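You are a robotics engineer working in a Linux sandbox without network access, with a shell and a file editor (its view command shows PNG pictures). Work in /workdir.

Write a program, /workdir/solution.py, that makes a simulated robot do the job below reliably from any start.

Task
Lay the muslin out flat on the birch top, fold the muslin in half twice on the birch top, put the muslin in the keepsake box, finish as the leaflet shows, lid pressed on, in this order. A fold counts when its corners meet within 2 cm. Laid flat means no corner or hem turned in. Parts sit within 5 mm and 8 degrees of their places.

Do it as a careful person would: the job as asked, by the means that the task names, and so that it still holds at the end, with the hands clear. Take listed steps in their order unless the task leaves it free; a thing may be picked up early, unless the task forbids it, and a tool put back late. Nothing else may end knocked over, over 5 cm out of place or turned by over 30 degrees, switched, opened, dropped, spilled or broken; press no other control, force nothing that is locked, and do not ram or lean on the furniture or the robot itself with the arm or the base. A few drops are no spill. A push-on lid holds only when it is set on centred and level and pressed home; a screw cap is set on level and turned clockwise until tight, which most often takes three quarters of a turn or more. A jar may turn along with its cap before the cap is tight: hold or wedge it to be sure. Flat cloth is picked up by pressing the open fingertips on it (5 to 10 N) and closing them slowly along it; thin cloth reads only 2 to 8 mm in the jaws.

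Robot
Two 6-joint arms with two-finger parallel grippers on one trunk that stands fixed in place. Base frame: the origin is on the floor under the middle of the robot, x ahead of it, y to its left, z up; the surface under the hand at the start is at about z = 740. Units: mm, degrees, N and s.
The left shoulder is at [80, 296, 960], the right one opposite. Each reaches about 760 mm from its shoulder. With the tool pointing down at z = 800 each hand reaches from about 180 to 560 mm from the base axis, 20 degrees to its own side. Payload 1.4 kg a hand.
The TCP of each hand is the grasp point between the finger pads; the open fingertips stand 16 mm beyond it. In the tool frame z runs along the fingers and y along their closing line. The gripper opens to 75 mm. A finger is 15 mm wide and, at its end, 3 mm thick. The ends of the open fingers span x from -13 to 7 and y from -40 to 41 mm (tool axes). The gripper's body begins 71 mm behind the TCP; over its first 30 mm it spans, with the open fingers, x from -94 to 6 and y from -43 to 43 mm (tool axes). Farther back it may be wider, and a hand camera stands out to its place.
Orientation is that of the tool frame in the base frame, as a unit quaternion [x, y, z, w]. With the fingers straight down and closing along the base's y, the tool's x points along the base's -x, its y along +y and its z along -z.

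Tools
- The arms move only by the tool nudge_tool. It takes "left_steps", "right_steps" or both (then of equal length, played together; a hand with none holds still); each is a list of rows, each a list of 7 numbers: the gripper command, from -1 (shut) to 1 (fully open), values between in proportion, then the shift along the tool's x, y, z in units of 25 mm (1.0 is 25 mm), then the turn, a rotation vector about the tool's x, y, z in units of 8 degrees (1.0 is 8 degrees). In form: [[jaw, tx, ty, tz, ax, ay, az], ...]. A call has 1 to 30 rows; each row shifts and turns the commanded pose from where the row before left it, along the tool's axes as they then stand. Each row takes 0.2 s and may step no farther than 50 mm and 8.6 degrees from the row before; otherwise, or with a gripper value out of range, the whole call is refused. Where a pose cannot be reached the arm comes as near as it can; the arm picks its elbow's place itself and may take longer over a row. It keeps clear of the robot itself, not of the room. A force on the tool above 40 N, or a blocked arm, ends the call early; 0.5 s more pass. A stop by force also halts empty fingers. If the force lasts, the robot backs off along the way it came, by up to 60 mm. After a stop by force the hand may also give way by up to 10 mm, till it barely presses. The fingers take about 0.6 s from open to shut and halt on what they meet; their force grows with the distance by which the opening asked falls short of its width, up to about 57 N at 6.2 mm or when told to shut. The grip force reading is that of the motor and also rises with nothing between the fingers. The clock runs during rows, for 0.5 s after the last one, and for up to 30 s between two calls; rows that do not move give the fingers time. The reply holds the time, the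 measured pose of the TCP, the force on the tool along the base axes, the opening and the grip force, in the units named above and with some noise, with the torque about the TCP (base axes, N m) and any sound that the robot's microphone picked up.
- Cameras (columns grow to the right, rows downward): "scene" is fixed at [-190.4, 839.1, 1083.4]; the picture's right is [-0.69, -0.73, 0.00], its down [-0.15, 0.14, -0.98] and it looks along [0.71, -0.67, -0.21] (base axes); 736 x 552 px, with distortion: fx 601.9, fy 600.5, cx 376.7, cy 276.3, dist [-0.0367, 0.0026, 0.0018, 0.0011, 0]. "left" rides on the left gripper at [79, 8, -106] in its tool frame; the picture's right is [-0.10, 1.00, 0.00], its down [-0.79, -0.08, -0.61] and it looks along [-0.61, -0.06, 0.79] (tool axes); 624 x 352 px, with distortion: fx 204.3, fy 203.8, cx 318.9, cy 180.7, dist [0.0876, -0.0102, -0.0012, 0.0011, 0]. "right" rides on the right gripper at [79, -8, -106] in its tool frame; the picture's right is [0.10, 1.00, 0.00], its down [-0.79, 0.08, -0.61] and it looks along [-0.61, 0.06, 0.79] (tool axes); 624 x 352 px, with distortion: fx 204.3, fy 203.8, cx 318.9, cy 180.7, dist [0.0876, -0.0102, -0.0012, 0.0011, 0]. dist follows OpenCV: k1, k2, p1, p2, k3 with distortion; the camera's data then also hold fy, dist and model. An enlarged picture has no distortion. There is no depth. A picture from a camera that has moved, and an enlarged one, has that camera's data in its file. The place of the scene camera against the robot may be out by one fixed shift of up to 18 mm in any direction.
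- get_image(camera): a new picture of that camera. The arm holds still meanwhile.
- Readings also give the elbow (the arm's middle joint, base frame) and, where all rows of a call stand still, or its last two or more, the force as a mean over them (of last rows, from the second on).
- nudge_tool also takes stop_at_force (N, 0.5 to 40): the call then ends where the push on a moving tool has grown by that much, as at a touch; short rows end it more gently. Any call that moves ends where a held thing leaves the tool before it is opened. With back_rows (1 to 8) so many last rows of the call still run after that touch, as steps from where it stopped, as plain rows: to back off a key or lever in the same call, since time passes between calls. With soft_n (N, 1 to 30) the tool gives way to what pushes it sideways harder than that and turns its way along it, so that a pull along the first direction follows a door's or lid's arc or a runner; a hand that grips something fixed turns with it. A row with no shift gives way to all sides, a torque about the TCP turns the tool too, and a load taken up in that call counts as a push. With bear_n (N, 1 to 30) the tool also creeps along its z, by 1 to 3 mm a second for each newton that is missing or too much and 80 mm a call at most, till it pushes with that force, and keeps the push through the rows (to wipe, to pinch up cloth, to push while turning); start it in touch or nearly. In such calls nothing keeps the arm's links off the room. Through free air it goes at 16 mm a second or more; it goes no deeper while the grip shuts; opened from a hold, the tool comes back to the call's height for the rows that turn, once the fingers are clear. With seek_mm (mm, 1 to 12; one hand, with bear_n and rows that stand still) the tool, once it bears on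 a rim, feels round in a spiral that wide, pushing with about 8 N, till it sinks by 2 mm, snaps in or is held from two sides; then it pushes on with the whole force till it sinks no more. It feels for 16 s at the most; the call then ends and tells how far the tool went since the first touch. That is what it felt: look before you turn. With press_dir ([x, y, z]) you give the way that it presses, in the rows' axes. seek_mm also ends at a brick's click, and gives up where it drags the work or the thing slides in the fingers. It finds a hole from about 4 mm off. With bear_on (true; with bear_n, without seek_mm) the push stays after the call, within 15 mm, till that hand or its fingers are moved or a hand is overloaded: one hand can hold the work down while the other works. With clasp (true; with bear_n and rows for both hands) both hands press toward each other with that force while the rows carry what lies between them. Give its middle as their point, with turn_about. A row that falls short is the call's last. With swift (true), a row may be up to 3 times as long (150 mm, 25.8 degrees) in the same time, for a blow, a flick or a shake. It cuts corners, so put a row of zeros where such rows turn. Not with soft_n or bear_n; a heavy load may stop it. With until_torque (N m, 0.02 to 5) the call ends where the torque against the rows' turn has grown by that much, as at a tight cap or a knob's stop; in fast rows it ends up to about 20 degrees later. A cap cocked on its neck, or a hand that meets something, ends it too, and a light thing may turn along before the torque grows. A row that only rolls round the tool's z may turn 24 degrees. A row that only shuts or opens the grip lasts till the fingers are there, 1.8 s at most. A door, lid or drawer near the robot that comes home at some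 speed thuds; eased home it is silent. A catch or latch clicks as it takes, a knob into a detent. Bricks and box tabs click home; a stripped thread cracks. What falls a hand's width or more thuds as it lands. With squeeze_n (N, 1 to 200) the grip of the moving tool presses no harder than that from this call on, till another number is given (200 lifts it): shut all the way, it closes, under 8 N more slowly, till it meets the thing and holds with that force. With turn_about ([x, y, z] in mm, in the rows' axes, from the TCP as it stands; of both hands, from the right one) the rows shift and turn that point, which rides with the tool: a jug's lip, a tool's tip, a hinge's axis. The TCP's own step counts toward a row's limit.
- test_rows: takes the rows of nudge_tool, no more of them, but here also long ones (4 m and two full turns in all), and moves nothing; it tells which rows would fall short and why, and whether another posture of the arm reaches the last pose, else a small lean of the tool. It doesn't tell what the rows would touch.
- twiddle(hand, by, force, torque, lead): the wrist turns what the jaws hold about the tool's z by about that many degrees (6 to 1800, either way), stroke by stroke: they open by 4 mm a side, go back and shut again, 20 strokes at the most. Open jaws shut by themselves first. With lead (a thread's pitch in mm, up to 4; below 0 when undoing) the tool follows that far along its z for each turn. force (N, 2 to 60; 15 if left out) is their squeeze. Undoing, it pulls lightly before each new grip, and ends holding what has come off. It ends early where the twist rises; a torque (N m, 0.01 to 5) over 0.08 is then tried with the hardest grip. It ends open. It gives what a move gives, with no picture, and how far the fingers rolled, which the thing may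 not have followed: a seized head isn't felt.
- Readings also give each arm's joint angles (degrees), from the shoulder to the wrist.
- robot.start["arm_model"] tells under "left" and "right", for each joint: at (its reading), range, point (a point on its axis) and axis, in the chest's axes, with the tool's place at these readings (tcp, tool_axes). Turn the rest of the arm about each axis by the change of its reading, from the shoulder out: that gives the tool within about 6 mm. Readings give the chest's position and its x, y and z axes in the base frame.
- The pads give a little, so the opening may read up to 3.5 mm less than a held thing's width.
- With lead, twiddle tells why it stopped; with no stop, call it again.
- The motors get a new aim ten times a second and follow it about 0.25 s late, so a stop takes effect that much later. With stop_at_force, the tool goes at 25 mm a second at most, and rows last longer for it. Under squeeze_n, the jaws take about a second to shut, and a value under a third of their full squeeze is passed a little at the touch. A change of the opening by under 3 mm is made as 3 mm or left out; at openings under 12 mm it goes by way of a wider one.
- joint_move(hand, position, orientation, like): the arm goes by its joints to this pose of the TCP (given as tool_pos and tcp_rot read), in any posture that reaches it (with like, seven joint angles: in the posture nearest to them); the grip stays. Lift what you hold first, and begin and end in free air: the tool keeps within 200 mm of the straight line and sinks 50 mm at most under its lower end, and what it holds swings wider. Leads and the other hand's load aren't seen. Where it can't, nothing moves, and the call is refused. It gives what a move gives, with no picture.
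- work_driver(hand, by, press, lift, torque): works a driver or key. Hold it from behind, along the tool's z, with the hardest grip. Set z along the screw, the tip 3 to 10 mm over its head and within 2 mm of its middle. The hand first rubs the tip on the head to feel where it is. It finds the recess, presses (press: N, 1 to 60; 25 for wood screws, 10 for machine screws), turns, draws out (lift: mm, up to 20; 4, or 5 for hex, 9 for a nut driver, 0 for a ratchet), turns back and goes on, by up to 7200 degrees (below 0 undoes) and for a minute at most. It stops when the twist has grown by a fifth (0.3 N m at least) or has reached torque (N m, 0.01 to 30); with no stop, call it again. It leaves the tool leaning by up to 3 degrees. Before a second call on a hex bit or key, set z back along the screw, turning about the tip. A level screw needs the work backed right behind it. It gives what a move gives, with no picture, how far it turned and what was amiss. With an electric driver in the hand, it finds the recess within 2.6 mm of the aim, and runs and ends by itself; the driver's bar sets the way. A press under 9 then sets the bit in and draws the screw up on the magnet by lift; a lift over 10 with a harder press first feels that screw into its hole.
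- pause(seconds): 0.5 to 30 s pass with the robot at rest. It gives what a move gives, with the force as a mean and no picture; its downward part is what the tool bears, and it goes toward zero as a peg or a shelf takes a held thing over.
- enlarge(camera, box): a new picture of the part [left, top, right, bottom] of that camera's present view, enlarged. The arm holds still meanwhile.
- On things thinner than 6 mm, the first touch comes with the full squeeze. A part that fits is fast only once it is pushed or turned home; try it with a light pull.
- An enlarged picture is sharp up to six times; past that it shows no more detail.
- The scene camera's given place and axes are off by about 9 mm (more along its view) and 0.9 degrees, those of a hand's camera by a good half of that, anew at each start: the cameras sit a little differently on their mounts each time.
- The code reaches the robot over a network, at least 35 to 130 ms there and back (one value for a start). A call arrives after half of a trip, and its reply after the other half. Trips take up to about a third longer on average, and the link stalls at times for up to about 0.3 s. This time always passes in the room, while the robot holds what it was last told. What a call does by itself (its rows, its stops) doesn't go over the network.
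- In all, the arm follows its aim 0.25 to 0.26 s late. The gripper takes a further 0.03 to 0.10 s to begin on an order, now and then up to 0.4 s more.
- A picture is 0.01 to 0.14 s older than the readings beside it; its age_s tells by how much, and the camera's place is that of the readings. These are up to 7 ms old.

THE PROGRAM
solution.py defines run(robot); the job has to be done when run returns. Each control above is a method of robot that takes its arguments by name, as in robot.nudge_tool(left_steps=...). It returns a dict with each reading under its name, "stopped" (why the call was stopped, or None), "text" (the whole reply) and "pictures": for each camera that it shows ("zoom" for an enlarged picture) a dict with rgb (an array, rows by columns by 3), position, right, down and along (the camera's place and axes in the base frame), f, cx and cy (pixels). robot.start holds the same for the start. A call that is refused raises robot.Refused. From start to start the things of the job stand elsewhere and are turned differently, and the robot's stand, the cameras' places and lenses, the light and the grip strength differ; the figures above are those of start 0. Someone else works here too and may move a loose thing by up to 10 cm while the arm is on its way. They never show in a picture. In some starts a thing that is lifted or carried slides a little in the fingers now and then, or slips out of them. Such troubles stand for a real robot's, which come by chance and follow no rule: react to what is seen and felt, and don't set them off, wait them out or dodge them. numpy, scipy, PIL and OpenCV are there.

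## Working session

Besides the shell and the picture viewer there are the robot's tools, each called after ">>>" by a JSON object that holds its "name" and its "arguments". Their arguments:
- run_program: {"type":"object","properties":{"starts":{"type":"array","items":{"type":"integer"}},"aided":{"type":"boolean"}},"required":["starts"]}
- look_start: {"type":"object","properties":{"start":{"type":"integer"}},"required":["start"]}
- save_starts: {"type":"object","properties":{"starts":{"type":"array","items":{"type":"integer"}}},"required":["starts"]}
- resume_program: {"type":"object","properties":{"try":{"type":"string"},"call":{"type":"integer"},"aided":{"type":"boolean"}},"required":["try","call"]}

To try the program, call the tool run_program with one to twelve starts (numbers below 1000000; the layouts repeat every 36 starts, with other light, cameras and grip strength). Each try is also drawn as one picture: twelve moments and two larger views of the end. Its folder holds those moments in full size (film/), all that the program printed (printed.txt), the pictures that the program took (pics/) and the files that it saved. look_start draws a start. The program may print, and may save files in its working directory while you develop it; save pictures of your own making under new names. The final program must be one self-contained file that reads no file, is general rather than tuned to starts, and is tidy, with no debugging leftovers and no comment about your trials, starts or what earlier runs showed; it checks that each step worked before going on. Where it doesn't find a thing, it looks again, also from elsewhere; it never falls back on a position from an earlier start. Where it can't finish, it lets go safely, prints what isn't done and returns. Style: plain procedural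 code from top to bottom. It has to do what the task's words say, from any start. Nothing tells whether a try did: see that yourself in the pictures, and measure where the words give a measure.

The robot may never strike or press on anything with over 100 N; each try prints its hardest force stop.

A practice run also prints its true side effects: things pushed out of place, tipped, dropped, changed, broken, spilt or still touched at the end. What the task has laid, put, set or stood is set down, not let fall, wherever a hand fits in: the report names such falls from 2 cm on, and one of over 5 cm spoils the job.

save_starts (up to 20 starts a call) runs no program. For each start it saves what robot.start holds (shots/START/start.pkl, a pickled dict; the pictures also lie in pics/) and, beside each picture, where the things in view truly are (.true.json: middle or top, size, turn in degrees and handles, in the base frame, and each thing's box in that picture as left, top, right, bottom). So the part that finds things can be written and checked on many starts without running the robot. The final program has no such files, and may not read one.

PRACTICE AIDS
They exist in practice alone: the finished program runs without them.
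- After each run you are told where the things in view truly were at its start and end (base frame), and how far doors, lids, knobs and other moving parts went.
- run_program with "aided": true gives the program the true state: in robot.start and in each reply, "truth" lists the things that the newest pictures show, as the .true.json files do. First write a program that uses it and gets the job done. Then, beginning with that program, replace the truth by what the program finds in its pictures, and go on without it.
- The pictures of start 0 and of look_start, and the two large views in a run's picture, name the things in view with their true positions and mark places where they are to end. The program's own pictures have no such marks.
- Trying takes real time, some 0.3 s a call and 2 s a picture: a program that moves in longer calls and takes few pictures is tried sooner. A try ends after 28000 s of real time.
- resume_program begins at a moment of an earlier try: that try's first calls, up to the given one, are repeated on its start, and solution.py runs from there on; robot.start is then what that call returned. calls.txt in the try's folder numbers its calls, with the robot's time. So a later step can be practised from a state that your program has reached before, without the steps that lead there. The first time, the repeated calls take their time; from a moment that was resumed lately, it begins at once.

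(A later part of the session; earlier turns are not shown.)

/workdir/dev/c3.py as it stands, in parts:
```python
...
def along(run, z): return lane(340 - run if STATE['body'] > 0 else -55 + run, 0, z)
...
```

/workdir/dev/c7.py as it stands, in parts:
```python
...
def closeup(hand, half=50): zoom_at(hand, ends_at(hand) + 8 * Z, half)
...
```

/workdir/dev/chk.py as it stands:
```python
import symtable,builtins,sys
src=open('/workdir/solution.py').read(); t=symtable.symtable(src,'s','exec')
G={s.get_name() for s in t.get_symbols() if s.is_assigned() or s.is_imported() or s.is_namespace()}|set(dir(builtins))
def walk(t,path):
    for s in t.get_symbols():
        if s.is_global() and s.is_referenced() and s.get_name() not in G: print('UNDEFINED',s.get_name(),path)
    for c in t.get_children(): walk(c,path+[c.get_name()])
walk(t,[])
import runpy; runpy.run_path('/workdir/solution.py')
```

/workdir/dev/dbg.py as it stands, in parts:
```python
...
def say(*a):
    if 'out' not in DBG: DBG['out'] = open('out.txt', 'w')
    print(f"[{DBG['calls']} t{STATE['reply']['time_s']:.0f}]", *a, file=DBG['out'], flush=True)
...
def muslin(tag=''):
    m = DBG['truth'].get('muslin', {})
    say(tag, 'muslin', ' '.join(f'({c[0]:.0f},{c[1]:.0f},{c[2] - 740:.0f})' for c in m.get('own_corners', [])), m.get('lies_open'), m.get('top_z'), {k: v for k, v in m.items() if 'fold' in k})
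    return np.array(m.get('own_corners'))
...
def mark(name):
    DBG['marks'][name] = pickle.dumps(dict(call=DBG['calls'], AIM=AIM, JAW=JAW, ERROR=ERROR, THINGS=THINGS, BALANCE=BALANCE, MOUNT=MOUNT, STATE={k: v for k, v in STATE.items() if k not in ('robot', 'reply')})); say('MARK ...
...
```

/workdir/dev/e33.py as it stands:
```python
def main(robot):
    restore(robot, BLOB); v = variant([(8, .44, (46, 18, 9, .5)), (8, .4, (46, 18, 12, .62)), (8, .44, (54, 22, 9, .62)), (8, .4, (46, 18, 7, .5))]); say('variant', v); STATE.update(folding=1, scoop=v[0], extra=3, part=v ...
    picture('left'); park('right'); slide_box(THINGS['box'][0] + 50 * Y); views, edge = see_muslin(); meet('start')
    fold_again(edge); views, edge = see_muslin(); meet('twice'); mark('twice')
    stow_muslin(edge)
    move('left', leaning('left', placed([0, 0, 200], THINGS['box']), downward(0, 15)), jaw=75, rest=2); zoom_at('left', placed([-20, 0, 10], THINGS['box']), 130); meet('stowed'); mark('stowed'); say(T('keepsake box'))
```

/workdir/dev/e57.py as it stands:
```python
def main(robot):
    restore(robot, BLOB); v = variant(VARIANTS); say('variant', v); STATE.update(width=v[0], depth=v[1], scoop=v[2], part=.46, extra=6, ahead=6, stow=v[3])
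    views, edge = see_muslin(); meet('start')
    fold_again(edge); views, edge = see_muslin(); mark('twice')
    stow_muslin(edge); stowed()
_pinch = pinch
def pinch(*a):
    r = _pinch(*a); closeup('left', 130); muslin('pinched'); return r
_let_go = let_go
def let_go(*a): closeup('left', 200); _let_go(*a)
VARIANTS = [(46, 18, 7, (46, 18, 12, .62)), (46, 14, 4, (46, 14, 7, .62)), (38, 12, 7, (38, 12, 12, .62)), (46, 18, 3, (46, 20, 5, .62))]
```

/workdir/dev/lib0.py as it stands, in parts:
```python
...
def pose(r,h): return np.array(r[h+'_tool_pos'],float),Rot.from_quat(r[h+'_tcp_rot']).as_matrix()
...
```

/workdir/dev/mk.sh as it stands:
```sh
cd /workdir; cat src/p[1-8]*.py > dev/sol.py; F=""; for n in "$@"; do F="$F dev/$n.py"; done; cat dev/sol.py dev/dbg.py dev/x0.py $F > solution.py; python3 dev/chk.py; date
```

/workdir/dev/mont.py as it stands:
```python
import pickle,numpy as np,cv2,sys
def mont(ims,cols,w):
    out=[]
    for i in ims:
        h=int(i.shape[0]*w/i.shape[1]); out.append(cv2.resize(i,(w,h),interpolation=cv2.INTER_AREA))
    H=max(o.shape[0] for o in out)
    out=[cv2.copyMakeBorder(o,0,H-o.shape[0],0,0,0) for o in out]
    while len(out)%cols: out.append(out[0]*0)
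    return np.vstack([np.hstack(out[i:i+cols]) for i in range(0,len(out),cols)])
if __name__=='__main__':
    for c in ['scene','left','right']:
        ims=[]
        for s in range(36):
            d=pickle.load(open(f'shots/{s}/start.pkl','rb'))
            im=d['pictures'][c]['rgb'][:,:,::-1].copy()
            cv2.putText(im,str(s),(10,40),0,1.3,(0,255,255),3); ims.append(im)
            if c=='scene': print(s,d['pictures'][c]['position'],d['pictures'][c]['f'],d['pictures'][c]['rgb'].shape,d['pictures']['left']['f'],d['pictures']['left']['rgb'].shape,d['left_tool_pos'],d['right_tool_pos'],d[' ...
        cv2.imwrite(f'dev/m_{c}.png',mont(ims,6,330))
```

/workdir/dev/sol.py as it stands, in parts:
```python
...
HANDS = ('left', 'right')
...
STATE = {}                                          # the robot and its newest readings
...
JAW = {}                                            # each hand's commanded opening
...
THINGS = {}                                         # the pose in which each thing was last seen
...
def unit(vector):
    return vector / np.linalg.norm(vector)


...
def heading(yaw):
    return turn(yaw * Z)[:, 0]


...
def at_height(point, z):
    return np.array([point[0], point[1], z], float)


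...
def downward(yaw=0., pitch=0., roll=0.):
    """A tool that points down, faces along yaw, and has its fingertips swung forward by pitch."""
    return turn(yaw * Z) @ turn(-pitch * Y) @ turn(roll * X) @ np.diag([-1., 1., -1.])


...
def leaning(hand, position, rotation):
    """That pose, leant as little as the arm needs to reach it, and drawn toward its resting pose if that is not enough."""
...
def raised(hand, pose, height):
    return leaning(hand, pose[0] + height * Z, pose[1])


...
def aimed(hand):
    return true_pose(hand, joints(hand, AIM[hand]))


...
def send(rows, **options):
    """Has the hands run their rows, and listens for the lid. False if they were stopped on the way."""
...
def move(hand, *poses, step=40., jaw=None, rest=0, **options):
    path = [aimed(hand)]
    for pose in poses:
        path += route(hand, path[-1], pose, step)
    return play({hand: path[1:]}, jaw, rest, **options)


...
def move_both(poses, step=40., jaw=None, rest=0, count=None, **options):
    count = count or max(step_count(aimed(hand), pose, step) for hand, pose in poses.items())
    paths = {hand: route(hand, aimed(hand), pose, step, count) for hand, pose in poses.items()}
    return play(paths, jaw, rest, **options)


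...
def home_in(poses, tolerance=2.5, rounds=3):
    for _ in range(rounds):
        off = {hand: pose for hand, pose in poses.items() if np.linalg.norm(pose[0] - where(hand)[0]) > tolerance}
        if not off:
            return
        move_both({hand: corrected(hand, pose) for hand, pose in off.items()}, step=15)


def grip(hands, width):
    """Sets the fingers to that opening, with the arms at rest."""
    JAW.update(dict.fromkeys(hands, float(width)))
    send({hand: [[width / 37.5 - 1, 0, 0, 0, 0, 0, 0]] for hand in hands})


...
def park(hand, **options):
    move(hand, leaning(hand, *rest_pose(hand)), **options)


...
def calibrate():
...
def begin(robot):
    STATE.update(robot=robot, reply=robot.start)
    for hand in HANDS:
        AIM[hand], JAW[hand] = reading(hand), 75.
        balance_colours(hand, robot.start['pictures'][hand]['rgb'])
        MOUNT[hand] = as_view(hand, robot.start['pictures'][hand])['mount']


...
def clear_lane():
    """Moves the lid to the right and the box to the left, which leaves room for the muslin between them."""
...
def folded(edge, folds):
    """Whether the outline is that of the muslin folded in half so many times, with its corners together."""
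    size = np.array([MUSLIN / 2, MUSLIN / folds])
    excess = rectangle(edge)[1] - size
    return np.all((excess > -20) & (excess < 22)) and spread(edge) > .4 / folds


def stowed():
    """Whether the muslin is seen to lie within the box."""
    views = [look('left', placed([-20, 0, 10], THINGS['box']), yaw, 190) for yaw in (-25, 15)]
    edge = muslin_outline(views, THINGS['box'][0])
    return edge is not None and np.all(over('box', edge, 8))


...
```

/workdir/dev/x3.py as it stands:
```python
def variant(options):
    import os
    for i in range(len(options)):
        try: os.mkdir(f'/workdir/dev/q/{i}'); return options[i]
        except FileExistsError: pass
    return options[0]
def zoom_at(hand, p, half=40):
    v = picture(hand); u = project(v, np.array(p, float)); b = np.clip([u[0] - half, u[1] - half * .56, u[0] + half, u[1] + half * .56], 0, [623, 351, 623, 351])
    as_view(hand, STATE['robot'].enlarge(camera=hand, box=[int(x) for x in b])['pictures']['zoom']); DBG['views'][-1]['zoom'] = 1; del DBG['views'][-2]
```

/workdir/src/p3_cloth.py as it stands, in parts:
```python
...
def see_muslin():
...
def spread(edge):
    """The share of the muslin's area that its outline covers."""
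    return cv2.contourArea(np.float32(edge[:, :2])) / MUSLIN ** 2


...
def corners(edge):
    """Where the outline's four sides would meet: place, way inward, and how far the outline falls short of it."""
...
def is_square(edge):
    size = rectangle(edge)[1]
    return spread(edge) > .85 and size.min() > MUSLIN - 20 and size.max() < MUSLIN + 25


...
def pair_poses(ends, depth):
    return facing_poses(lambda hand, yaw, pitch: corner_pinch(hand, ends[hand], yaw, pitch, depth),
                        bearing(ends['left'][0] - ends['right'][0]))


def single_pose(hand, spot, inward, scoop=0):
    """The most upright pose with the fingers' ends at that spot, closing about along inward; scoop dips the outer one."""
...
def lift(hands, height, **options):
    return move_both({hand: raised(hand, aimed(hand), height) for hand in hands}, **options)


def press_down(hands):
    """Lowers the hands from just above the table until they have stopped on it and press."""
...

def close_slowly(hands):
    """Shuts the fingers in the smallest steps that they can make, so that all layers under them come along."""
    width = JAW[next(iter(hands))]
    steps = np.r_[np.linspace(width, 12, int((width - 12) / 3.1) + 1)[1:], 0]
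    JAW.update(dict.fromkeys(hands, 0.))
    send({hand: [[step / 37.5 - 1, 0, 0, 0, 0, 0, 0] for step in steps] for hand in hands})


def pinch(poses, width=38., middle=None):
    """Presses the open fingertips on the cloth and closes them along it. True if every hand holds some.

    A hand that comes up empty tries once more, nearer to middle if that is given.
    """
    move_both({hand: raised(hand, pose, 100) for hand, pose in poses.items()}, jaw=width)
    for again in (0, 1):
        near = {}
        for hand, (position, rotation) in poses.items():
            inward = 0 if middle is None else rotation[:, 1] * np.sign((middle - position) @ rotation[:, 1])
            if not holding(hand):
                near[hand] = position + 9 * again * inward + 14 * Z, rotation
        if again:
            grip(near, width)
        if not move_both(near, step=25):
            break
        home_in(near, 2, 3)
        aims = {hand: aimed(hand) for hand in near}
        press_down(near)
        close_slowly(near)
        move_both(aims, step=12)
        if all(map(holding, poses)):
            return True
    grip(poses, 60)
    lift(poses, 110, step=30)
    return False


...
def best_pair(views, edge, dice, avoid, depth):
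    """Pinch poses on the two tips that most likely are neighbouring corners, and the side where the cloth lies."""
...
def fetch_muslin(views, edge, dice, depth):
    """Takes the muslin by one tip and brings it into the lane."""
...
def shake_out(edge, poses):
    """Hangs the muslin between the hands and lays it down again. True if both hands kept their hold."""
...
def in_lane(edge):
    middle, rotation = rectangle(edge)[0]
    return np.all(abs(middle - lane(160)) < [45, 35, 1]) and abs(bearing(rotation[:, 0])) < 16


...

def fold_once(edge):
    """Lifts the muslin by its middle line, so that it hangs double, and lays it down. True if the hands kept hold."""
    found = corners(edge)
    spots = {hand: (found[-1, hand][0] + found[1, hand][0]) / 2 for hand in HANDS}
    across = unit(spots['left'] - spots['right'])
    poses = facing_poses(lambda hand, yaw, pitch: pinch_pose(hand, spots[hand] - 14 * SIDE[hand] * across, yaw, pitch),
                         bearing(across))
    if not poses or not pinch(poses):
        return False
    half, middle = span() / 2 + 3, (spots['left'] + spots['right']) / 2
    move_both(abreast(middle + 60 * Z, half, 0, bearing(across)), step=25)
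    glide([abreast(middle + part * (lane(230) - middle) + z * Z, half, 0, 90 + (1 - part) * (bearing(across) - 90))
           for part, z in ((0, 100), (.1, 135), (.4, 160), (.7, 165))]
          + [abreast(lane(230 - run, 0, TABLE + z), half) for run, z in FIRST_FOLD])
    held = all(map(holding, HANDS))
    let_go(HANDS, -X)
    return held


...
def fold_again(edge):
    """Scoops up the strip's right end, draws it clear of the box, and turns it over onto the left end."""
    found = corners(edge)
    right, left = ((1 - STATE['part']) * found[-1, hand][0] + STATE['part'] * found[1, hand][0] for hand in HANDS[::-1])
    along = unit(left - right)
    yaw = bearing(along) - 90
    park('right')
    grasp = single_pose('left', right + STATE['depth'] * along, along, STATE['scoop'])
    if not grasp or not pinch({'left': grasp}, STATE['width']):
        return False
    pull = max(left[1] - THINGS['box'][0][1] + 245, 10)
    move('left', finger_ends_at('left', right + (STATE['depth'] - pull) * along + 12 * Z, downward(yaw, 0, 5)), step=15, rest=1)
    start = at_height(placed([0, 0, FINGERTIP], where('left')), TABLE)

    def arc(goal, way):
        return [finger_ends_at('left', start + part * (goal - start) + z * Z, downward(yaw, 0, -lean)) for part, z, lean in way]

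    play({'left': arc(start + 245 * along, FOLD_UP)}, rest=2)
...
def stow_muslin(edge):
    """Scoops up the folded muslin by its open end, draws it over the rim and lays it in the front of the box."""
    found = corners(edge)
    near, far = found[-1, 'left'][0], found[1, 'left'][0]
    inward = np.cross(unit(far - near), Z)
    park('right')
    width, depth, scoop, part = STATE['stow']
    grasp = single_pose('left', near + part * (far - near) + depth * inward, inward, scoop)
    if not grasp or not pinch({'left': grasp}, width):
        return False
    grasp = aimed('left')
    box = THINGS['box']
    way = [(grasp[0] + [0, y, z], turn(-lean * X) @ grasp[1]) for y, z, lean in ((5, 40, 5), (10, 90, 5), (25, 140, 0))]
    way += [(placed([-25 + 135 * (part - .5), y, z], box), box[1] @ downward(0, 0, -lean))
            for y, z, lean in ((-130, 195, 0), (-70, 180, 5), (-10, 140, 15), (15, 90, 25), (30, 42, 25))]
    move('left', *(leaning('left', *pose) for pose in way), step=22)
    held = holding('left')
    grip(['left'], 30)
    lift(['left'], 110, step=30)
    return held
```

```bash
cd /workdir; cat src/p2_see.py; cat dev/vs.py; cat dev/res.py; cat dev/x0.py; cat dev/c5.py; cat dev/e50.py
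```

```text
# ---------------------------------------------------------------- pictures

BALANCE = {}                                        # colour gains that give the wood one hue in both cameras
MOUNT = {}                                          # each camera's given pose in its tool's axes


def balance_colours(hand, rgb):
    pixels = cv2.blur(rgb.astype(np.float32), (3, 3)).reshape(-1, 3) + 4
    red, blue = np.log(pixels[:, 0] / pixels[:, 1]), np.log(pixels[:, 2] / pixels[:, 1])
    warm = (pixels[:, 0] > 70) & (red > .1) & (blue < -.2)
    warm &= blue < np.median(blue[warm])
    gains = np.exp([.17 - np.median(red[warm]), 0, -.33 - np.median(blue[warm])])
    BALANCE[hand] = (gains / np.median(pixels[warm, 1])).astype(np.float32)


def as_view(hand, shot):
    position, rotation = reading(hand)
    axes = np.array([shot['right'], shot['down'], shot['along']]).T
    return {'hand': hand, 'rgb': shot['rgb'] * BALANCE[hand], 'joints': joints(hand, reading(hand)),
            'mount': (rotation.T @ (shot['position'] - position), rotation.T @ axes),
            'focal': np.array([shot['f'], shot.get('fy', shot['f'])]), 'centre': np.array([shot['cx'], shot['cy']]),
            'dist': np.array(shot.get('dist', np.zeros(5)), float)}


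def picture(hand):
    return as_view(hand, STATE['robot'].get_image(camera=hand)['pictures'][hand])


def camera(view, error=None, play_in_joints=0):
    error = ERROR[view['hand']] if error is None else error
    position, rotation = true_pose(view['hand'], view['joints'] + play_in_joints, error)
    return position + rotation @ (view['mount'][0] + error[6:9]), rotation @ view['mount'][1] @ turn(error[9:12])


def project(view, points, eye=None):
    """Where points show in the picture; far outside it for those that the lens does not take in."""
    position, rotation = eye or camera(view)
    local = (points - position) @ rotation
    u, v = np.moveaxis(local[..., :2] / np.maximum(local[..., 2:], 1e-3), -1, 0)
    k1, k2, p1, p2, k3 = view['dist']
    r = np.minimum(u * u + v * v, 6)
    gain = 1 + r * (k1 + r * (k2 + r * k3))
    bent = [u * gain + 2 * p1 * u * v + p2 * (r + 2 * u * u), v * gain + p1 * (r + 2 * v * v) + 2 * p2 * u * v]
    return np.stack(bent, -1) * view['focal'] + view['centre']


def sample(image, pixels, outside=0.):
    return map_coordinates(image, [pixels[..., 1], pixels[..., 0]], order=1, cval=outside, output=float)


def colour(view, name):
    """A map of the picture that is positive where it shows that colour."""
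    if name not in view:
        r, g, b = np.moveaxis(cv2.GaussianBlur(view['rgb'], (0, 0), .7) + .03, -1, 0)
        red, blue = np.log(r / g), np.log(b / g)
        view[name] = {
            'dark': lambda: .36 - np.maximum(np.maximum(r, g), b),
            'blue': lambda: np.minimum(blue - red - .12, blue + .02),
            'green': lambda: np.minimum(-red - .04, .04 - blue),
            'red': lambda: red - blue / 2 - .62,
            'pink': lambda: np.minimum(red - .28, blue + .08),
            'wood': lambda: np.minimum(np.minimum(red - .03, .4 - red), -blue - .14),
            'white': lambda: .16 - np.hypot(red - .01, blue + .05),
            'grey': lambda: .2 - np.hypot(red + .05, blue - .02),
        }[name]()
        if name != 'dark':
            view[name] = np.minimum(view[name], .1 - colour(view, 'dark'))
    return view[name]


def ground(middle, size, z, step):
    """A level grid of points about middle; its rows go along x and its columns along y."""
    spans = [middle[i] + np.arange(-size[i] / 2, size[i] / 2 + step / 2, step) for i in range(2)]
    xs, ys = np.meshgrid(*spans, indexing='ij')
    return np.dstack([xs, ys, np.full_like(xs, z)])


# ---------------------------------------------------------------- fitting shapes to outlines

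def cuboid(size, spacing=6.):
    """Points on a cuboid's edges, each with the edge's direction and the normals of its two faces."""
    low, high = np.array([[-size[0] / 2, -size[1] / 2, 0], [size[0] / 2, size[1] / 2, size[2]]])
    axes, edges = np.eye(3), []
    for along, a, b in ((0, 1, 2), (1, 0, 2), (2, 0, 1)):
        for sign_a, sign_b in ((-1, -1), (-1, 1), (1, -1), (1, 1)):
            corner = np.where(axes[a] * sign_a + axes[b] * sign_b > 0, high, low)
            for run in np.arange(spacing / 2, size[along] - 1, spacing):
                edges.append([corner + axes[along] * run, axes[along], axes[a] * sign_a, axes[b] * sign_b])
    return np.array(edges)


def top_edges(edges):
    """Those edges of an upright shape that run round its top, made to count from every side."""
    top = edges[edges[:, 3, 2] + edges[:, 2, 2] > .5]
    return np.stack([top[:, 0], top[:, 1], 0 * top[:, 1] + Z, (top[:, 2] + top[:, 3] - Z) / 10 - Z], 1)


SIZE = {'box': (208, 208, 70), 'lid': (216, 216, 20), 'tray': (56, 199, 20), 'tin': (41, 41, 25), 'brick': (45, 25, 24)}
SYMMETRY = {'box': 90, 'lid': 90, 'tray': 180, 'tin': 15, 'brick': 180}
COLOUR = {'box': 'blue', 'lid': 'blue', 'tray': 'white', 'tin': 'grey', 'brick': 'red'}
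EDGES = {'box': cuboid(SIZE['box']), 'lid': cuboid(SIZE['lid']), 'brick': cuboid((44, 24, 23.5), 2.),
         'tray': top_edges(cuboid(SIZE['tray'], 3.)),
         'tin': top_edges(np.array([[20.1 * heading(a) + 25 * Z, heading(a + 90), heading(a), Z] for a in range(0, 360, 6)]))}
CONTRASTS = {                                       # other colours, and a mix of channels that falls toward them
    'blue': [(('wood', 'white'), (-1, 0, 1))],
    'white': [(('wood', 'white'), (0, 0, 1)), (('blue', 'green'), (1, 0, 0))],
    'grey': [(('wood',), (-1, 0, 1)), (('white', 'blue', 'green'), (1, 0, 0))],
    'red': [(('wood', 'white', 'blue', 'green'), (1, -1, 0))]}


def outline(view, edges, pose, eye):
    """Those edge points that bound the shape in this view: the points, their pixels and outward normals."""
    points = placed(edges[:, 0], pose)
    along, face_a, face_b = (edges[:, i] @ pose[1].T for i in (1, 2, 3))
    pixels = project(view, points, eye)
    keep = np.sum((eye[0] - points) * face_a, 1) * np.sum((eye[0] - points) * face_b, 1) < 0
    keep &= np.all((pixels > 4) & (pixels < np.array(view['rgb'].shape[1::-1]) - 5), 1)
    points, pixels = points[keep], pixels[keep]
    normals = (project(view, points + along[keep], eye) - pixels)[:, ::-1] * [1, -1]
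    outward = project(view, points + (face_a + face_b)[keep], eye) - pixels
    normals *= (np.sign(np.sum(normals * outward, 1)) / np.linalg.norm(normals, axis=1))[:, None]
    return edges[keep, 0], pixels, normals


def borders(view, expected, inner, outer, weights, reach):
    """Moves each outline point along its normal to where the inner colour meets an outer one."""
    points, pixels, normals = expected
    offsets = np.arange(-reach - 2.5, reach + 2.6, .5)
    line = pixels[:, None] + offsets[:, None] * normals[:, None]
    level = sample(view['rgb'] @ np.float32(weights), line)
    fall = level[:, 3:-7] - level[:, 7:-3]
    beyond = np.max([sample(colour(view, name), line) for name in outer], 0)
    valid = (sample(colour(view, inner), line)[:, :-10] > 0) & (beyond[:, 10:] > 0) & (fall > .05)
    offsets, rows = offsets[5:-5], np.arange(len(points))[:, None]
    best = np.argmax(fall * valid * (1 - .4 * abs(offsets) / reach), 1)[:, None]
    near = np.clip(best + np.arange(-2, 3), 0, len(offsets) - 1)
    share = np.maximum(fall[rows, near] - fall[rows, best] / 2, 1e-9)
    found = pixels + normals * (np.sum(offsets[near] * share, 1) / share.sum(1))[:, None]
    keep = valid[rows, best].ravel()
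    return points[keep], found[keep], normals[keep]


def seen_borders(view, name, pose, eye, reach):
    sunk = name == 'brick' and over('box', pose[0]) and 25 < pose[0][2] - TABLE < 50
    expected = outline(view, EDGES[name][EDGES[name][:, 0, 2] >= 18 * sunk], pose, eye)
    found = [borders(view, expected, COLOUR[name], *contrast, reach) for contrast in CONTRASTS[COLOUR[name]]]
    return [np.concatenate(part) for part in zip(*found)]


def gaps(view, seen, pose, eye):
    points, pixels, normals = seen
    return np.sum((project(view, placed(points, pose), eye) - pixels) * normals, 1)


def improve(misfit, x, scale):
    """One least-squares step. misfit gives gaps, of which the wide ones count less, and doubts in units of one."""
    gap, doubt = misfit(x)
    errors = np.r_[gap, doubt]
    slopes = np.array([np.concatenate(misfit(x + nudge)) - errors for nudge in np.eye(len(x)) * 1e-3]) / 1e-3
    weights = np.r_[.3 / (scale ** 2 + gap ** 2), np.ones(len(doubt))]
    return x - np.linalg.solve((slopes * weights) @ slopes.T, slopes @ (weights * errors))


def nudged(pose, change):
    return pose[0] + change[:3], turn(change[3:6]) @ pose[1]


# ---------------------------------------------------------------- calibration

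CALIBRATION_POSES = {                               # x, y, z, yaw, pitch, roll
    'left': [(290, 340, 990, -60, 30, 0), (290, 200, 1020, -80, -10, 20), (310, 280, 890, -80, 0, 30),
             (310, 120, 890, -60, 10, 30), (290, -30, 960, 20, -15, -10), (300, 70, 890, 40, -10, -30),
             (310, 340, 920, 70, -20, -30)],
    'right': [(290, -170, 890, -60, -20, 20), (300, 10, 890, -30, 0, -10), (320, 0, 950, 0, 10, 0),
              (380, -10, 960, 30, 10, 10), (300, -90, 900, 70, 30, -20), (260, -270, 970, 80, 20, 0),
              (290, -300, 900, 30, 20, 20)]}
BACKLASH = [.2, .08, .08, .15, .15, .15]
FINGER_ENDS = np.array([[5.3, -39.8, FINGERTIP], [5.3, 39.8, FINGERTIP]])


def square_matches(view, grid, step):
    """For each yaw and place on the grid, how well a blue square of the lid's size fits the view there."""
    pixels = project(view, grid)
    evidence = np.float32(sample(colour(view, 'blue'), pixels) > 0) - (sample(colour(view, 'wood'), pixels) > 0)
    local = ground((0, 0), (360, 360), 0, step)
    matches = []
    for yaw in range(0, 90, 5):
        size = np.max(abs(local @ turn(yaw * Z)), -1)
        pattern = np.float32(size < 108) - 1.5 * np.float32((size > 112) & (size < 135))
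        matches.append(cv2.filter2D(evidence, -1, pattern / np.sum(size < 108), borderType=cv2.BORDER_CONSTANT))
    return np.array(matches)


def rough_squares(views):
    """Rough poses of the two blue squares on the table: the box, which stands to the left, and the lid."""
    grid = ground((380, 0), (560, 1160), TABLE + 40, 8.)
    matches = np.array([square_matches(view, grid, 8.) for view in views])
    total, poses = np.maximum(matches.max(1), 0).sum(0), []
    for _ in range(2):
        middle = grid.reshape(-1, 3)[total.argmax()]
        yaw = 5. * np.maximum(matches[:, :, distance(grid, middle) < 50].max(2), 0).sum(0).argmax()
        poses.append((at_height(middle, TABLE), turn(wrap(yaw, 90) * Z)))
        total[distance(grid, middle) < 210] = 0
    return sorted(poses, key=lambda pose: -pose[0][1])


def finger_ends(views):
    """The pixels of the open fingers' ends, which stand still while the background changes."""
    zoom = 4
    level = np.percentile([view['rgb'][..., 0] for view in views], 70, axis=0).astype(np.float32)
    level = cv2.resize(level, None, fx=zoom, fy=zoom, interpolation=cv2.INTER_CUBIC)
    ends = []
    for guess in project(views[0], FINGER_ENDS, views[0]['mount']):
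        left, top = ((guess - 30) * zoom).astype(int)
        window = level[top:top + 60 * zoom, left:left + 60 * zoom]
        dark = np.uint8(window < (np.percentile(window, 3) + np.percentile(window, 65)) / 2)
        _, labels, stats, _ = cv2.connectedComponentsWithStats(dark)
        rows, columns = np.nonzero(labels == 1 + stats[1:, 4].argmax())
        ends.append([columns[rows <= rows.min() + zoom].mean() + left, rows.min() + top])
    return (np.array(ends) + .5) / zoom - .5


def fit_arms(views):
    """Finds both arms' errors, and the poses of box and lid, that explain all views. Gives the worst view's gap."""
    rough = rough_squares(views)
    own = {hand: [view for view in views if view['hand'] == hand] for hand in HANDS}
    ends = {hand: finger_ends(own[hand]) for hand in HANDS}
    arm = [.7, .7, 1, 2.5, 2.5, 2.5, 6, 6, 6, .4, .4, .4, 15, 6, 4]
    spread = np.r_[arm, arm, [50, 50, .7, .01, .01, 15], [50, 50, 6, 2, 2, 15], BACKLASH * len(views)]
    x = np.zeros(len(spread))

    def unpack(x):
        errors = {'left': x[:15], 'right': x[15:30]}
        eyes = [camera(view, errors[view['hand']], play) for view, play in zip(views, x[42:].reshape(-1, 6))]
        return errors, [nudged(rough[0], x[30:36]), nudged(rough[1], x[36:42])], eyes

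    def arm_doubts(hand, error):
        """The fingers' ends show where they are, and the readings are right within millimetres at rest."""
        view, q = own[hand][0], joints(hand, rest_pose(hand))
        eye = view['mount'][0] + error[6:9], view['mount'][1] @ turn(error[9:12])
        return np.r_[(project(view, FINGER_ENDS, eye) - ends[hand]).ravel() / .6,
                     (true_pose(hand, q, error)[0] - tool_pose(hand, q)[0]) / 4]

    def view_gaps(x):
        _, poses, eyes = unpack(x)
        return [np.concatenate([gaps(view, part, pose, eye) for part, pose in zip(both, poses)])
                for view, both, eye in zip(views, seen, eyes)]

    def misfit(x):
        return np.concatenate(view_gaps(x)), np.r_[x / spread, arm_doubts('left', x[:15]), arm_doubts('right', x[15:30])]

    for reach in (40, 30, 22, 15, 9, 5, 3, 3):
        _, poses, eyes = unpack(x)
        seen = [[seen_borders(view, name, pose, eye, reach) for name, pose in zip(('box', 'lid'), poses)]
                for view, eye in zip(views, eyes)]
        x = improve(misfit, x, reach / 5)
    errors, (THINGS['box'], THINGS['lid']), _ = unpack(x)
    ERROR.update(errors)
    return max(np.median(abs(gap)) if len(gap) > 15 else np.inf for gap in view_gaps(x))


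def calibrate():
    for _ in range(3):
        views = []
        for hand in HANDS:
            ERROR[hand] = np.zeros(15)
            park(hand, jaw=75)
        for hand in HANDS:
            for pose in CALIBRATION_POSES[hand]:
                move(hand, (np.array(pose[:3], float), downward(*pose[3:])), rest=2)
                views.append(picture(hand))
            park(hand)
        if fit_arms(views) < .5:
            return
    raise RuntimeError('the box and its lid were not found')


def begin(robot):
    STATE.update(robot=robot, reply=robot.start)
    for hand in HANDS:
        AIM[hand], JAW[hand] = reading(hand), 75.
        balance_colours(hand, robot.start['pictures'][hand]['rgb'])
        MOUNT[hand] = as_view(hand, robot.start['pictures'][hand])['mount']
from off import *
# vs.py RUNS : zooms, then top views of each look and of the stowed state
ims=[]
for n in sys.argv[1].split(','):
  for r in ([f'../runs/{n}'] if 'start' in n else runs(n)):
    V=load(r); row=[]
    for v in V:
        if v.get('zoom'): row.append(cv2.resize(bgr(v)[:,70:-70],(300,220)))
    row=[row[int(i)] for i in sys.argv[2].split(',') if int(i)<len(row)] if sys.argv[2] else []
    for v in ([v for v in V if 'see_muslin' in v['tag']][-2:-1]+[v for v in V if 'stowed' in v['tag']][-1:]):
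        m=v['truth']['muslin']; mid=np.array(m['centre']); im=top(v,mid,(220,300),748,1)[:220,:300].copy()
        for j,c in enumerate(m['own_corners']): cv2.circle(im,(int(150-(c[1]-mid[1])),int(110-(c[0]-mid[0]))),2,(0,0,255),-1)
        row.append(im)
    N=len(sys.argv[2].split(','))*bool(sys.argv[2])+2; row+=[row[0]*0]*(N-len(row)); label(row[0],r[-12:].split('/')[-1]); ims+=row
K=int(sys.argv[3]) if len(sys.argv)>3 else N
cv2.imwrite('a.png',mont(ims,K,min(300,1500//K)))
import pickle,sys,re
# res.py RUN_startN [MARK] | res.py RUN_startN:MARK RUN_startN:MARK ...
M=lambda r:pickle.load(open(f'/workdir/runs/{r}/log.pkl','rb'))['marks']
A=sys.argv[1:]
if len(A)==2 and ':' not in A[0]: A=[':'.join(A)]
if ':' not in A[0]: print({k:pickle.loads(v)['call'] for k,v in M(A[0]).items()}); sys.exit()
out={}
for a in A:
    r,m=a.split(':'); b=M(r)[m]; t=int(re.findall(r' t(\d+)\] MARK '+m+r'\n',open(f'/workdir/runs/{r}/out.txt').read())[-1])
    assert all(abs(t-u)>0 for u in out),'same time'; out[t]=b; print(a,'call',pickle.loads(b)['call'],'t',t)
open('/workdir/dev/x9.py','w').write(f'BLOB = {out!r}\n_restore = restore\ndef restore(robot, blobs):\n    b = blobs[min(blobs, key=lambda t: abs(t - robot.start["time_s"]))]; DBG["calls"] = pickle.loads(b)["call"]; _restore(robot, b)\n')
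STARTS = {-190.4: 0, -1076.1: 1, -183.2: 2, -150.0: 3, 141.5: 4, 91.3: 5, 145.1: 6, -69.2: 7, 124.0: 8, -431.3: 9, -166.3: 10, 167.9: 11, -263.1: 12, -59.2: 13, -333.3: 14, -29.3: 15, -257.6: 16, 33.6: 17, -447.9: 18, 11.2: 19, -254.6: 20, -1.5: 21, -322.0: 22, 37.2: 23, -107.8: 24, -93.2: 25, -201.4: 26, -19.9: 27, -260.4: 28, 120.2: 29, 113.9: 30, 21.8: 31, 89.6: 32, -731.4: 33, 38.0: 34, -196.0: 35}
NAMES = {'box': 'keepsake box', 'lid': 'keepsake lid', 'tray': 'little tray', 'tin': 'tooth tin', 'brick': 'toy brick'}
def report(name, tag='truth'):
    t = DBG['truth'].get(NAMES[name]); b = DBG['truth'].get('keepsake box')
    if t and b: say('   ', tag, name, np.array(t['centre']) - b['centre'], t['yaw'], t['tilt'], t['foot_top_z'], 'box', b['centre'], b['yaw'])
def off_truth(name):
    t = DBG['truth'].get(NAMES[name])
    if not t or name not in THINGS: return ''
    c = placed([0, 0, {'lid': 23.5}.get(name, SIZE[name][2] / 2)], THINGS[name])
    return f"err {c - t['centre']} yaw {wrap(bearing(THINGS[name][1][:, 0]) - t['yaw'] - 90, SYMMETRY[name]):.1f} tilt {np.degrees(np.arccos(THINGS[name][1][2, 2])):.0f}/{t['tilt']}"
def logged(name, after=None):
    f = globals()[name]
    def g(*a, **k):
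        r = f(*a, **k); (after or (lambda r, *a, **k: say(' ', name, '->', r if isinstance(r, (bool, type(None))) else '.', [x for x in a if isinstance(x, (str, tuple, bool, int, float, np.floating)) and np.isscalar(x)])))(r, *a, **k); return r
    globals()[name] = g
def slant(R):
    yaw = bearing(R[:, 1]) - 90; z = turn(-yaw * Z) @ R[:, 2]; return np.round([yaw, np.degrees(np.arcsin(z[0])), np.degrees(np.arcsin(z[1]))])
logged('recognise', lambda r, name, *a: say('  recognise', name, r, round(float(STATE['match']), 2), STATE.get('fit'), off_truth(name)))
logged('plan', lambda r, hand, name, *a: say('   plan', hand, name, r and (r[0][0], slant(r[0][1]), r[1:3]), off_truth(name), STATE.get('fit')))
logged('take', lambda r, hand, name, *a: say('  take', hand, name, bool(r), opening(hand), STATE.get('grasp', [0])[0]))
for n in ('set_down', 'pack'): logged(n)
def main(robot): _run(robot)
```

```bash
cd /workdir
cd dev; cat st3.py | head -30; python3 st3.py 075 | cut -c1-260; cat vl2.py; cat vl3.py; cat off.py | head -40
```

```text
import re,sys,glob
for f in sorted([f for r in sys.argv[1].split(',') for f in glob.glob(f'/workdir/runs/{int(r):03d}_start*/out.txt')],key=lambda f:int(f.split('start')[-1].split('/')[0])):
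    s=f.split('start')[-1].split('/')[0]; o=[]
    for l in open(f):
        if '!!' in l: o.append('!'+('S' if 'left the' in l else 'F' if 'force' in l else 'R' if 'as far' in l or 'short' in l else '?'))
        elif ' look ' in l and 'muslin' in l: o.append(l.split('look ')[1].split()[0]+':'+l.split(') ')[-1].split()[0][1:])
        elif ' gaps ' in l: o.append('g'+l.split('gaps')[1].split('off')[0].replace('.','').replace('[ ','[').replace('  ',' ').strip().replace(' ',','))
        elif 'take_end' in l: o.append(('T' if 'True' in l else 't')+('n' if ' -1 ' in l else 'f')+''.join(c for c,w in (('<','left'),('>','right')) if w in l))
        elif 'smooth_corner' in l: o.append('S'+('n' if '(-1' in l else 'f')+('<' if 'left' in l else '>'))
        elif 'fold_' in l or 'stow_' in l: o.append('F' if 'True' in l else 'f')
        elif 'variant' in l: o.append('('+l.split('variant ')[1].strip()+')')
        elif '  pinch False' in l: o.append('x')
        elif '  side' in l: o.append('s'+l.split()[-1][:-2])
        elif 'shake_out ->' in l: o.append(('L' if 'True' in l else 'l')+('-' if '[-1' in l else ''))
        elif 'pull_corner ->' in l: o.append(('C' if '-> True' in l else 'c')+('h' if 'True]' in l else ''))
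        elif 'MEET' in l: o.append(l.split('MEET')[1].strip().replace('. ',' '))
        elif 'fetch' in l or 'FLAT' in l or 'Error' in l or 'fold_' in l: o.append(' '.join(l.split()[2:5]))
    print(s,' '.join(o))
1 0:.26 s-1 x l 1:.29 s1 !F L 2:.52 s-1 L 3:.57 s-1 L 4:.96 g[-2,12,3,4] Sn> 5:.91 g[-4,2,9,3] L 6:.95 g[4,1,-1,4] FLAT F 7:.5 g[4,4,2,5] once [271 275   5   8 272 276.] F 8:.26 g[3,5,12,5] twice [27 20  5 15 24 16.] F stowed [193 196   2  11 195 198.] 9:.38 1
2 0:.22 s-1 L 1:.78 s1 L 2:.96 g[13,8,3,7] Sn< 3:.92 g[-3,6,1,14] x l 4:.96 g[0,5,2,9] FLAT F 5:.5 g[2,3,2,7] once [273 274   5  16 272 273.] F 6:.32 twice [ 50 128  10 151  42 136.] 7:.32 s-1 L 8:.58 s-1 L 9:.87 s-1 L 10:.97 g[3,1,5,5] FLAT F 11:.49 g[4,2,8,2
3 0:.23 s-1 L 1:.62 s-1 x l 2:.63 s-1 L 3:.95 g[5,9,12,7] Sf< 4:.95 g[4,10,8,7] x l 5:.96 g[4,9,9,9] FLAT F 6:.49 g[4,0,8,5] once [274 274  13   9 265 265.] F 7:.31 twice [149   6  12 150 141   9.] 8:.31 s-1 L 9:.54 s-1 x l 10:.57 s-1 L 11:.96 g[8,7,7,3] FLAT 
4 0:.21 s-1 L 1:.71 s-1 L 2:.86 s-1 x l 3:.85 s-1 x l 4:.84 s-1 x l 5:.81 s1 L 6:.69 s-1 fetch_muslin -> None 7:.32 s-1 L 8:.68 s-1 L 9:.87 g[13,4,6,29] L 10:.81 s1 L 11:.86 g[9,17,6,12] L 12:.96 g[2,19,13,12] Sn> Sf< Sf> 13:.92 g[-1,12,16,10] L 14:.96 g[8,6,-
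7 0:.22 s-1 L 1:.68 s1 L 2:.96 g[7,5,3,8] FLAT x f 3:.91 g[13,6,5,7] once [265 369 256 239 355 264.] 4:.91 g[13,6,5,7] Sn< 5:.92 g[2,3,2,14] !S x l 6:.95 g[6,2,-2,7] x l 7:.95 g[8,3,1,13] x l 8:.93 g[8,5,7,15] s1 L 9:.97 g[10,4,2,13] Sn< Sf> 10:.95 g[-2,2,0,15
9 0:.24 s-1 L 1:.72 s-1 L 2:.83 s-1 L 3:.97 g[10,3,2,11] Sn< Sf> 4:.91 g[-1,-0,2,16] x l 5:.93 g[5,-1,4,18] L 6:.83 s-1 L 7:.97 g[13,1,1,13] Sn< Sf> 8:.92 g[-1,-1,2,16] L 9:.85 s-1 L 10:.97 g[11,2,4,12] Sf> 11:.97 g[13,2,4,7] L 12:.86 s-1 L 13:.96 g[11,2,3,11]
17 0:.23 s-1 L 1:.84 g[1,4,10,10] L 2:.94 g[10,33,5,5] Sn< !R !R Sn> 3:.88 g[-2,19,-1,10] x l 4:.9 g[6,24,11,6] L 5:.94 g[8,2,-1,5] L 6:.94 g[2,14,10,2] Sn> Sf< 7:.92 g[-3,-0,8,1] L 8:.97 g[11,2,-1,2] Sn< 9:.9 g[-5,-1,-2,8] L 10:.95 g[-0,14,1,1] Sn> 11:.92 g[-
24 0:.24 s-1 L 1:.59 s-1 x l 2:.6 s-1 x l 3:.61 s-1 L 4:.62 s-1 !R L 5:.96 g[10,7,8,6] Sn< 6:.91 g[-5,7,6,10] x l 7:.94 g[-0,6,2,8] L 8:.87 s-1 x l 9:.85 s-1 !R L 10:.94 g[15,0,5,7] Sn< 11:.9 g[-6,-2,5,13] x l 12:.93 g[2,-3,5,13] L 13:.43 s-1 L 14:.55 s-1 L 15
34 !S 0:.24 s-1 L 1:.69 s1 L 2:.79 s1 L 3:.85 g[,6,-13,,2,15] s1 L 4:.9 g[,7,-20,,3,15] Sf> 5:.9 g[,7,-19,,3,14] s1 L 6:.86 g[7,-9,6,5] s1 L 7:.9 g[,9,-15,,3,15] Sf> 8:.9 g[,8,-15,,4,15] s1 L 9:.79 s1 L 10:.85 g[14,-11,,4,13] s1 L 11:.9 g[13,-9,2,17] Sn< Sf> 1
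35 0:.2 s-1 x l 1:.23 s-1 L 2:.65 s-1 x l 3:.7 s-1 x l 4:.74 s-1 x l 5:.84 s-1 x l 6:.93 g[-0,5,7,4] L 7:.97 g[4,6,0,4] FLAT F 8:.49 g[4,7,5,3] once [275 276   3   7 276 276.] F 9:.26 g[4,2,9,5] twice [14 15  3 24 14 18.] F stowed [133 153 139  24  10  16.] 10
from off import *
# vl2.py RUN s:k,s:k,... N [size]   enlarged top views of single looks, both cameras
ims=[]; N=int(sys.argv[3]); S=int(sys.argv[4]) if len(sys.argv)>4 else 340
for sk in sys.argv[2].split(','):
    s,k=map(int,sk.split(':')); r=f'../runs/{int(sys.argv[1]):03d}_start{s}'; V=load(r); O=[v for v in V if 'see_muslin' in v['tag']]
    m=O[2*k+1]['truth']['muslin']; mid=np.array(m['centre']); st=S/680
    a,b=(top(v,mid,(S,S),745,st) for v in O[2*k:2*k+2]); ya=camera(O[2*k])[0][1]; 
    im=np.where(((a.max(2)>70)&((np.arange(681)[None]<340)|(b.max(2)<70)))[...,None],a,b).copy()
    im=np.clip((im.astype(float)-60)*1.5,0,255).astype(np.uint8)
    px=lambda p:(int(340-(p[1]-mid[1])/st),int(340-(p[0]-mid[0])/st))
    for j,c in enumerate(m['own_corners']): cv2.circle(im,px(c),3,(0,0,255),-1); cv2.putText(im,f'{j}/{c[2]-740:.0f}',px(c),0,.7,(0,0,255),2)
    cv2.putText(im,f"{s}.{k} {m.get('lies_open')}",(4,32),0,1.2,(0,255,255),3); ims.append(im)
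cv2.imwrite('a.png',mont(ims,N,1380//N))
from off import *
# vl3.py RUN s:a:b,s:a:b N   sequence of looks, with the pinch places
import re
ims=[]; N=int(sys.argv[3])
for sk in sys.argv[2].split(','):
    s,A,B=map(int,sk.split(':')); r=f'../runs/{int(sys.argv[1]):03d}_start{s}'; V=load(r); O=[v for v in V if 'see_muslin' in v['tag']]
    STATE.update(pickle.load(open(r+'/log.pkl','rb'))['state']); mid=lane(170); P={}; n=-1
    for l in open(r+'/out.txt'):
        if ' look ' in l and 'muslin' in l: n=int(l.split('look ')[1].split()[0])
        if '  pinch ' in l: P[n]=('True' in l,[[float(x) for x in m] for m in re.findall(r'array\(\[ *(-?[\d.]+), *(-?[\d.]+), *[\d.]+\]\), (-?\d+)',l)])
    for k in range(A,min(B,len(O)//2)):
        m=O[2*k+1]['truth']['muslin']; a,b=(top(v,mid,(480,480),743) for v in O[2*k:2*k+2])
        im=np.where(((a.max(2)>70)&((np.arange(481)[None]<240)|(b.max(2)<70)))[...,None],a,b).copy(); im=np.clip((im.astype(float)-40)*1.3,0,255).astype(np.uint8)
        px=lambda p:(int(240-(p[1]-mid[1])),int(240-(p[0]-mid[0])))
        for j,c in enumerate(m['own_corners']): cv2.circle(im,px(c),4,(0,0,255),-1); cv2.putText(im,f'{j}',px(c),0,1,(0,0,255),2)
        ok,ps=P.get(k,(0,[]))
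        for x,y,w in ps: cv2.line(im,px(np.array([x,y,0])+19*heading(w+90)),px(np.array([x,y,0])-19*heading(w+90)),(255,0,0) if ok else (255,0,255),4)
        cv2.putText(im,f"{s}.{k} {m.get('lies_open')}",(4,470),0,1.2,(0,255,255),3); ims.append(im)
cv2.imwrite("a.png",mont(ims,N,1380//N))
import sys,pickle,json,glob; sys.path.insert(0,'/workdir/dev')
import sol
from sol import *
from mont import mont
np.set_printoptions(precision=1,suppress=True,linewidth=220)
def truth(s):
    T={}
    for c in ['scene','left','right']:
        for t in json.load(open(f'/workdir/shots/{s%36}/pics/000_{c}.true.json'))['things']: T.setdefault(t['name'],t)
    return T
def load(run):
    L=pickle.load(open(run+'/log.pkl','rb')); ERROR.update({h:np.r_[e,0,0,0][:15] for h,e in L['error'].items()}); THINGS.update(L['things']); MOUNT.update(L['mount'])
    for v in L['views']: v['rgb']=cv2.imdecode(v['png'],1)*v['gain']
    return L['views']
def bgr(v): return np.clip(v['rgb'][:,:,::-1]*135,0,255).astype(np.uint8).copy()
def top(v,mid=(440,50),size=(400,400),z=743,step=1):
    u=project(v,ground(mid,size,z,step)).astype(np.float32); return cv2.remap(bgr(v),u[...,0],u[...,1],cv2.INTER_LINEAR)[::-1,::-1].copy()
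def label(im,t): cv2.putText(im,str(t),(4,16),0,.55,(0,255,255),2); return im
def runs(n): return sorted(glob.glob(f'/workdir/runs/{int(n):03d}_start*'),key=lambda r:int(r.split('start')[-1]))
def sno(r): return int(r.split('start')[-1])
def load10(r):
    V=load(r); e,t=pickle.load(open(r+'/cal.pkl','rb')); ERROR.update(e); THINGS.update(t); return V
```

```bash
cd /workdir; cp src/p3_cloth.py dev/p3_v8.py; python3 - <<'E'
s=open('src/p3_cloth.py').read()
s=s.replace('''def close_slowly(hands):
    """Shuts the fingers in the smallest steps that they can make, so that all layers under them come along."""
    width = JAW[next(iter(hands))]
    steps = np.r_[np.linspace(width, 12, int((width - 12) / 3.1) + 1)[1:], 0]
    JAW.update(dict.fromkeys(hands, 0.))
    send({hand: [[step / 37.5 - 1, 0, 0, 0, 0, 0, 0] for step in steps] for hand in hands})


def pinch(poses, width=38., middle=None):''','''def close_slowly(hands, gap=0):
    """Shuts the fingers in the smallest steps that they can make, so that all layers under them come along."""
    width, last = JAW[next(iter(hands))], max(gap, 12)
    steps = np.r_[np.linspace(width, last, int((width - last) / 3.1) + 1)[1:], gap]
    JAW.update(dict.fromkeys(hands, float(gap)))
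    send({hand: [[step / 37.5 - 1, 0, 0, 0, 0, 0, 0] for step in steps] for hand in hands})


def pinch(poses, width=38., middle=None, slow=False):''')
s=s.replace('''        close_slowly(near)
        move_both(aims, step=12)''','''        if slow or again:
            close_slowly(near)
        else:
            grip(near, 0)
        move_both(aims, step=12)''')
s=s.replace('''def fold_once(edge):''','''def crimp_hems(edge):
    """Crimps the side hems of the near half. Folded under, they curl up, and a finger can get beneath all layers."""
    found = corners(edge)
    spots = {hand: .75 * found[-1, hand][0] + .25 * found[1, hand][0] for hand in HANDS}
    inward = {hand: unit(spots[other] - spots[hand]) for hand, other in zip(HANDS, HANDS[::-1])}
    poses = {hand: single_pose(hand, spots[hand] + STATE['crimp'][0] * inward[hand], inward[hand]) for hand in HANDS}
    if not all(poses.values()):
        return False
    move_both({hand: raised(hand, pose, 100) for hand, pose in poses.items()}, jaw=STATE['crimp'][1])
    near = {hand: (pose[0] + 14 * Z, pose[1]) for hand, pose in poses.items()}
    move_both(near, step=25)
    home_in(near, 2, 3)
    aims = {hand: aimed(hand) for hand in HANDS}
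    press_down(HANDS)
    close_slowly(HANDS, STATE['crimp'][2]); closeup('right', 70); muslin('crimped')
    grip(HANDS, STATE['crimp'][1])
    move_both(aims, step=12); closeup('right', 120)
    lift(HANDS, 100)
    return True


def fold_once(edge):''')
s=s.replace("pinch({'left': grasp}, STATE['width']):\n        return False","pinch({'left': grasp}, STATE['width'], slow=STATE['slow']):\n        return False\n    closeup('left', 120); muslin('pinched')")
s=s.replace("pinch({'left': grasp}, width):\n        return False","pinch({'left': grasp}, width, slow=STATE['slow']):\n        return False\n    closeup('left', 120); muslin('pinched')")
open('src/p3_cloth.py','w').write(s)
E
cat > dev/e60.py <<'E'
def quick_flat():
    dice, before, stuck, near_cost = np.random.default_rng(0), 0, 0, 1.5
    for attempt in range(9):
        views, edge = see_muslin()
        stuck, before = stuck + 1 if spread(edge) < before + .04 else 0, spread(edge)
        poses = None
        if is_square(edge):
            found = corners(edge)
            if max(f[2] for f in found.values()) < 12 + attempt and spread(edge) > .945 - attempt * .003 and in_lane(edge):
                say('FLAT'); mark('flat'); return edge
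            poses = pair_poses({hand: (point + max(gap - 6, 0) * inward, inward) for hand in HANDS for point, inward, gap in [found[1, hand]]}, 4)
        depth = 4 + 22 * (stuck > 1 and stuck % 2 == 0 and spread(edge) < .7)
        poses = poses or best_pair(views, edge, lambda: dice.random() * min(stuck, 3), {1: near_cost}, depth)[0]
        if not poses or stuck % 5 == 4 and spread(edge) < .7: fetch_muslin(views, edge, dice.random, depth)
        elif shake_out(edge, poses): near_cost = 2.5
    raise RuntimeError('not flat')
def oblique(spot, yaw, pitch=35):
    move('left', leaning('left', at_height(spot, 900) - 60 * heading(yaw), downward(yaw, pitch)), rest=1); zoom_at('left', at_height(spot, 750), 110)
def main(robot):
    begin(robot); calibrate(); STATE['home'] = THINGS['box']; clear_lane(); edge = quick_flat()
    v = variant(VARIANTS); say('variant', v)
    STATE.update(crimp=v[0], slow=v[1], width=46, depth=18, scoop=7, part=.44, extra=0, ahead=0, stow=(46, 18, 10, .55))
    crimp_hems(edge); edge = see_muslin()[1]
    fold_once(edge); edge = see_muslin()[1]
    if not folded(edge, 1): return
    park('right'); found = corners(edge); oblique((found[1, 'right'][0] + found[-1, 'right'][0]) / 2, 0)
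    fold_again(edge); edge = see_muslin()[1]
    if not folded(edge, 2): return
    stow_muslin(edge); stowed()
VARIANTS = [((19, 44, g), s) for g, s in ((12, 0), (12, 1), (17, 0), (17, 1), (0, 0), (0, 1))] * 2
E
grep -n "extra\|ahead" dev/e33.py dev/e32.py dev/e57.py dev/e5[01].py | cut -c1-300 | head; grep -n "goal = " dev/p3_v6.py dev/p3_v7.py
```

```text
dev/e33.py:2:    restore(robot, BLOB); v = variant([(8, .44, (46, 18, 9, .5)), (8, .4, (46, 18, 12, .62)), (8, .44, (54, 22, 9, .62)), (8, .4, (46, 18, 7, .5))]); say('variant', v); STATE.update(folding=1, scoop=v[0], extra=3, part=v[1], stow=v[2])
dev/e57.py:2:    restore(robot, BLOB); v = variant(VARIANTS); say('variant', v); STATE.update(width=v[0], depth=v[1], scoop=v[2], part=.46, extra=6, ahead=6, stow=v[3])
dev/p3_v6.py:454:    goal = end - (lip - STATE['extra']) * along + axes @ [6, 0, 0]
dev/p3_v7.py:477:    goal = end - (lip - STATE['extra']) * along + axes @ [STATE['ahead'], 0, 0]; say('   lip', round(lip), 'end', end, 'start', start)
```

```bash
cd /workdir; sed -i 's/extra=0, ahead=0/extra=3, ahead=6/' dev/e60.py; rm -rf dev/q; mkdir dev/q; chmod 777 dev/q; bash dev/mk.sh x1 x3 c5 c6 c7 e60
```

```text
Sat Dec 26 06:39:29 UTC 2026
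```

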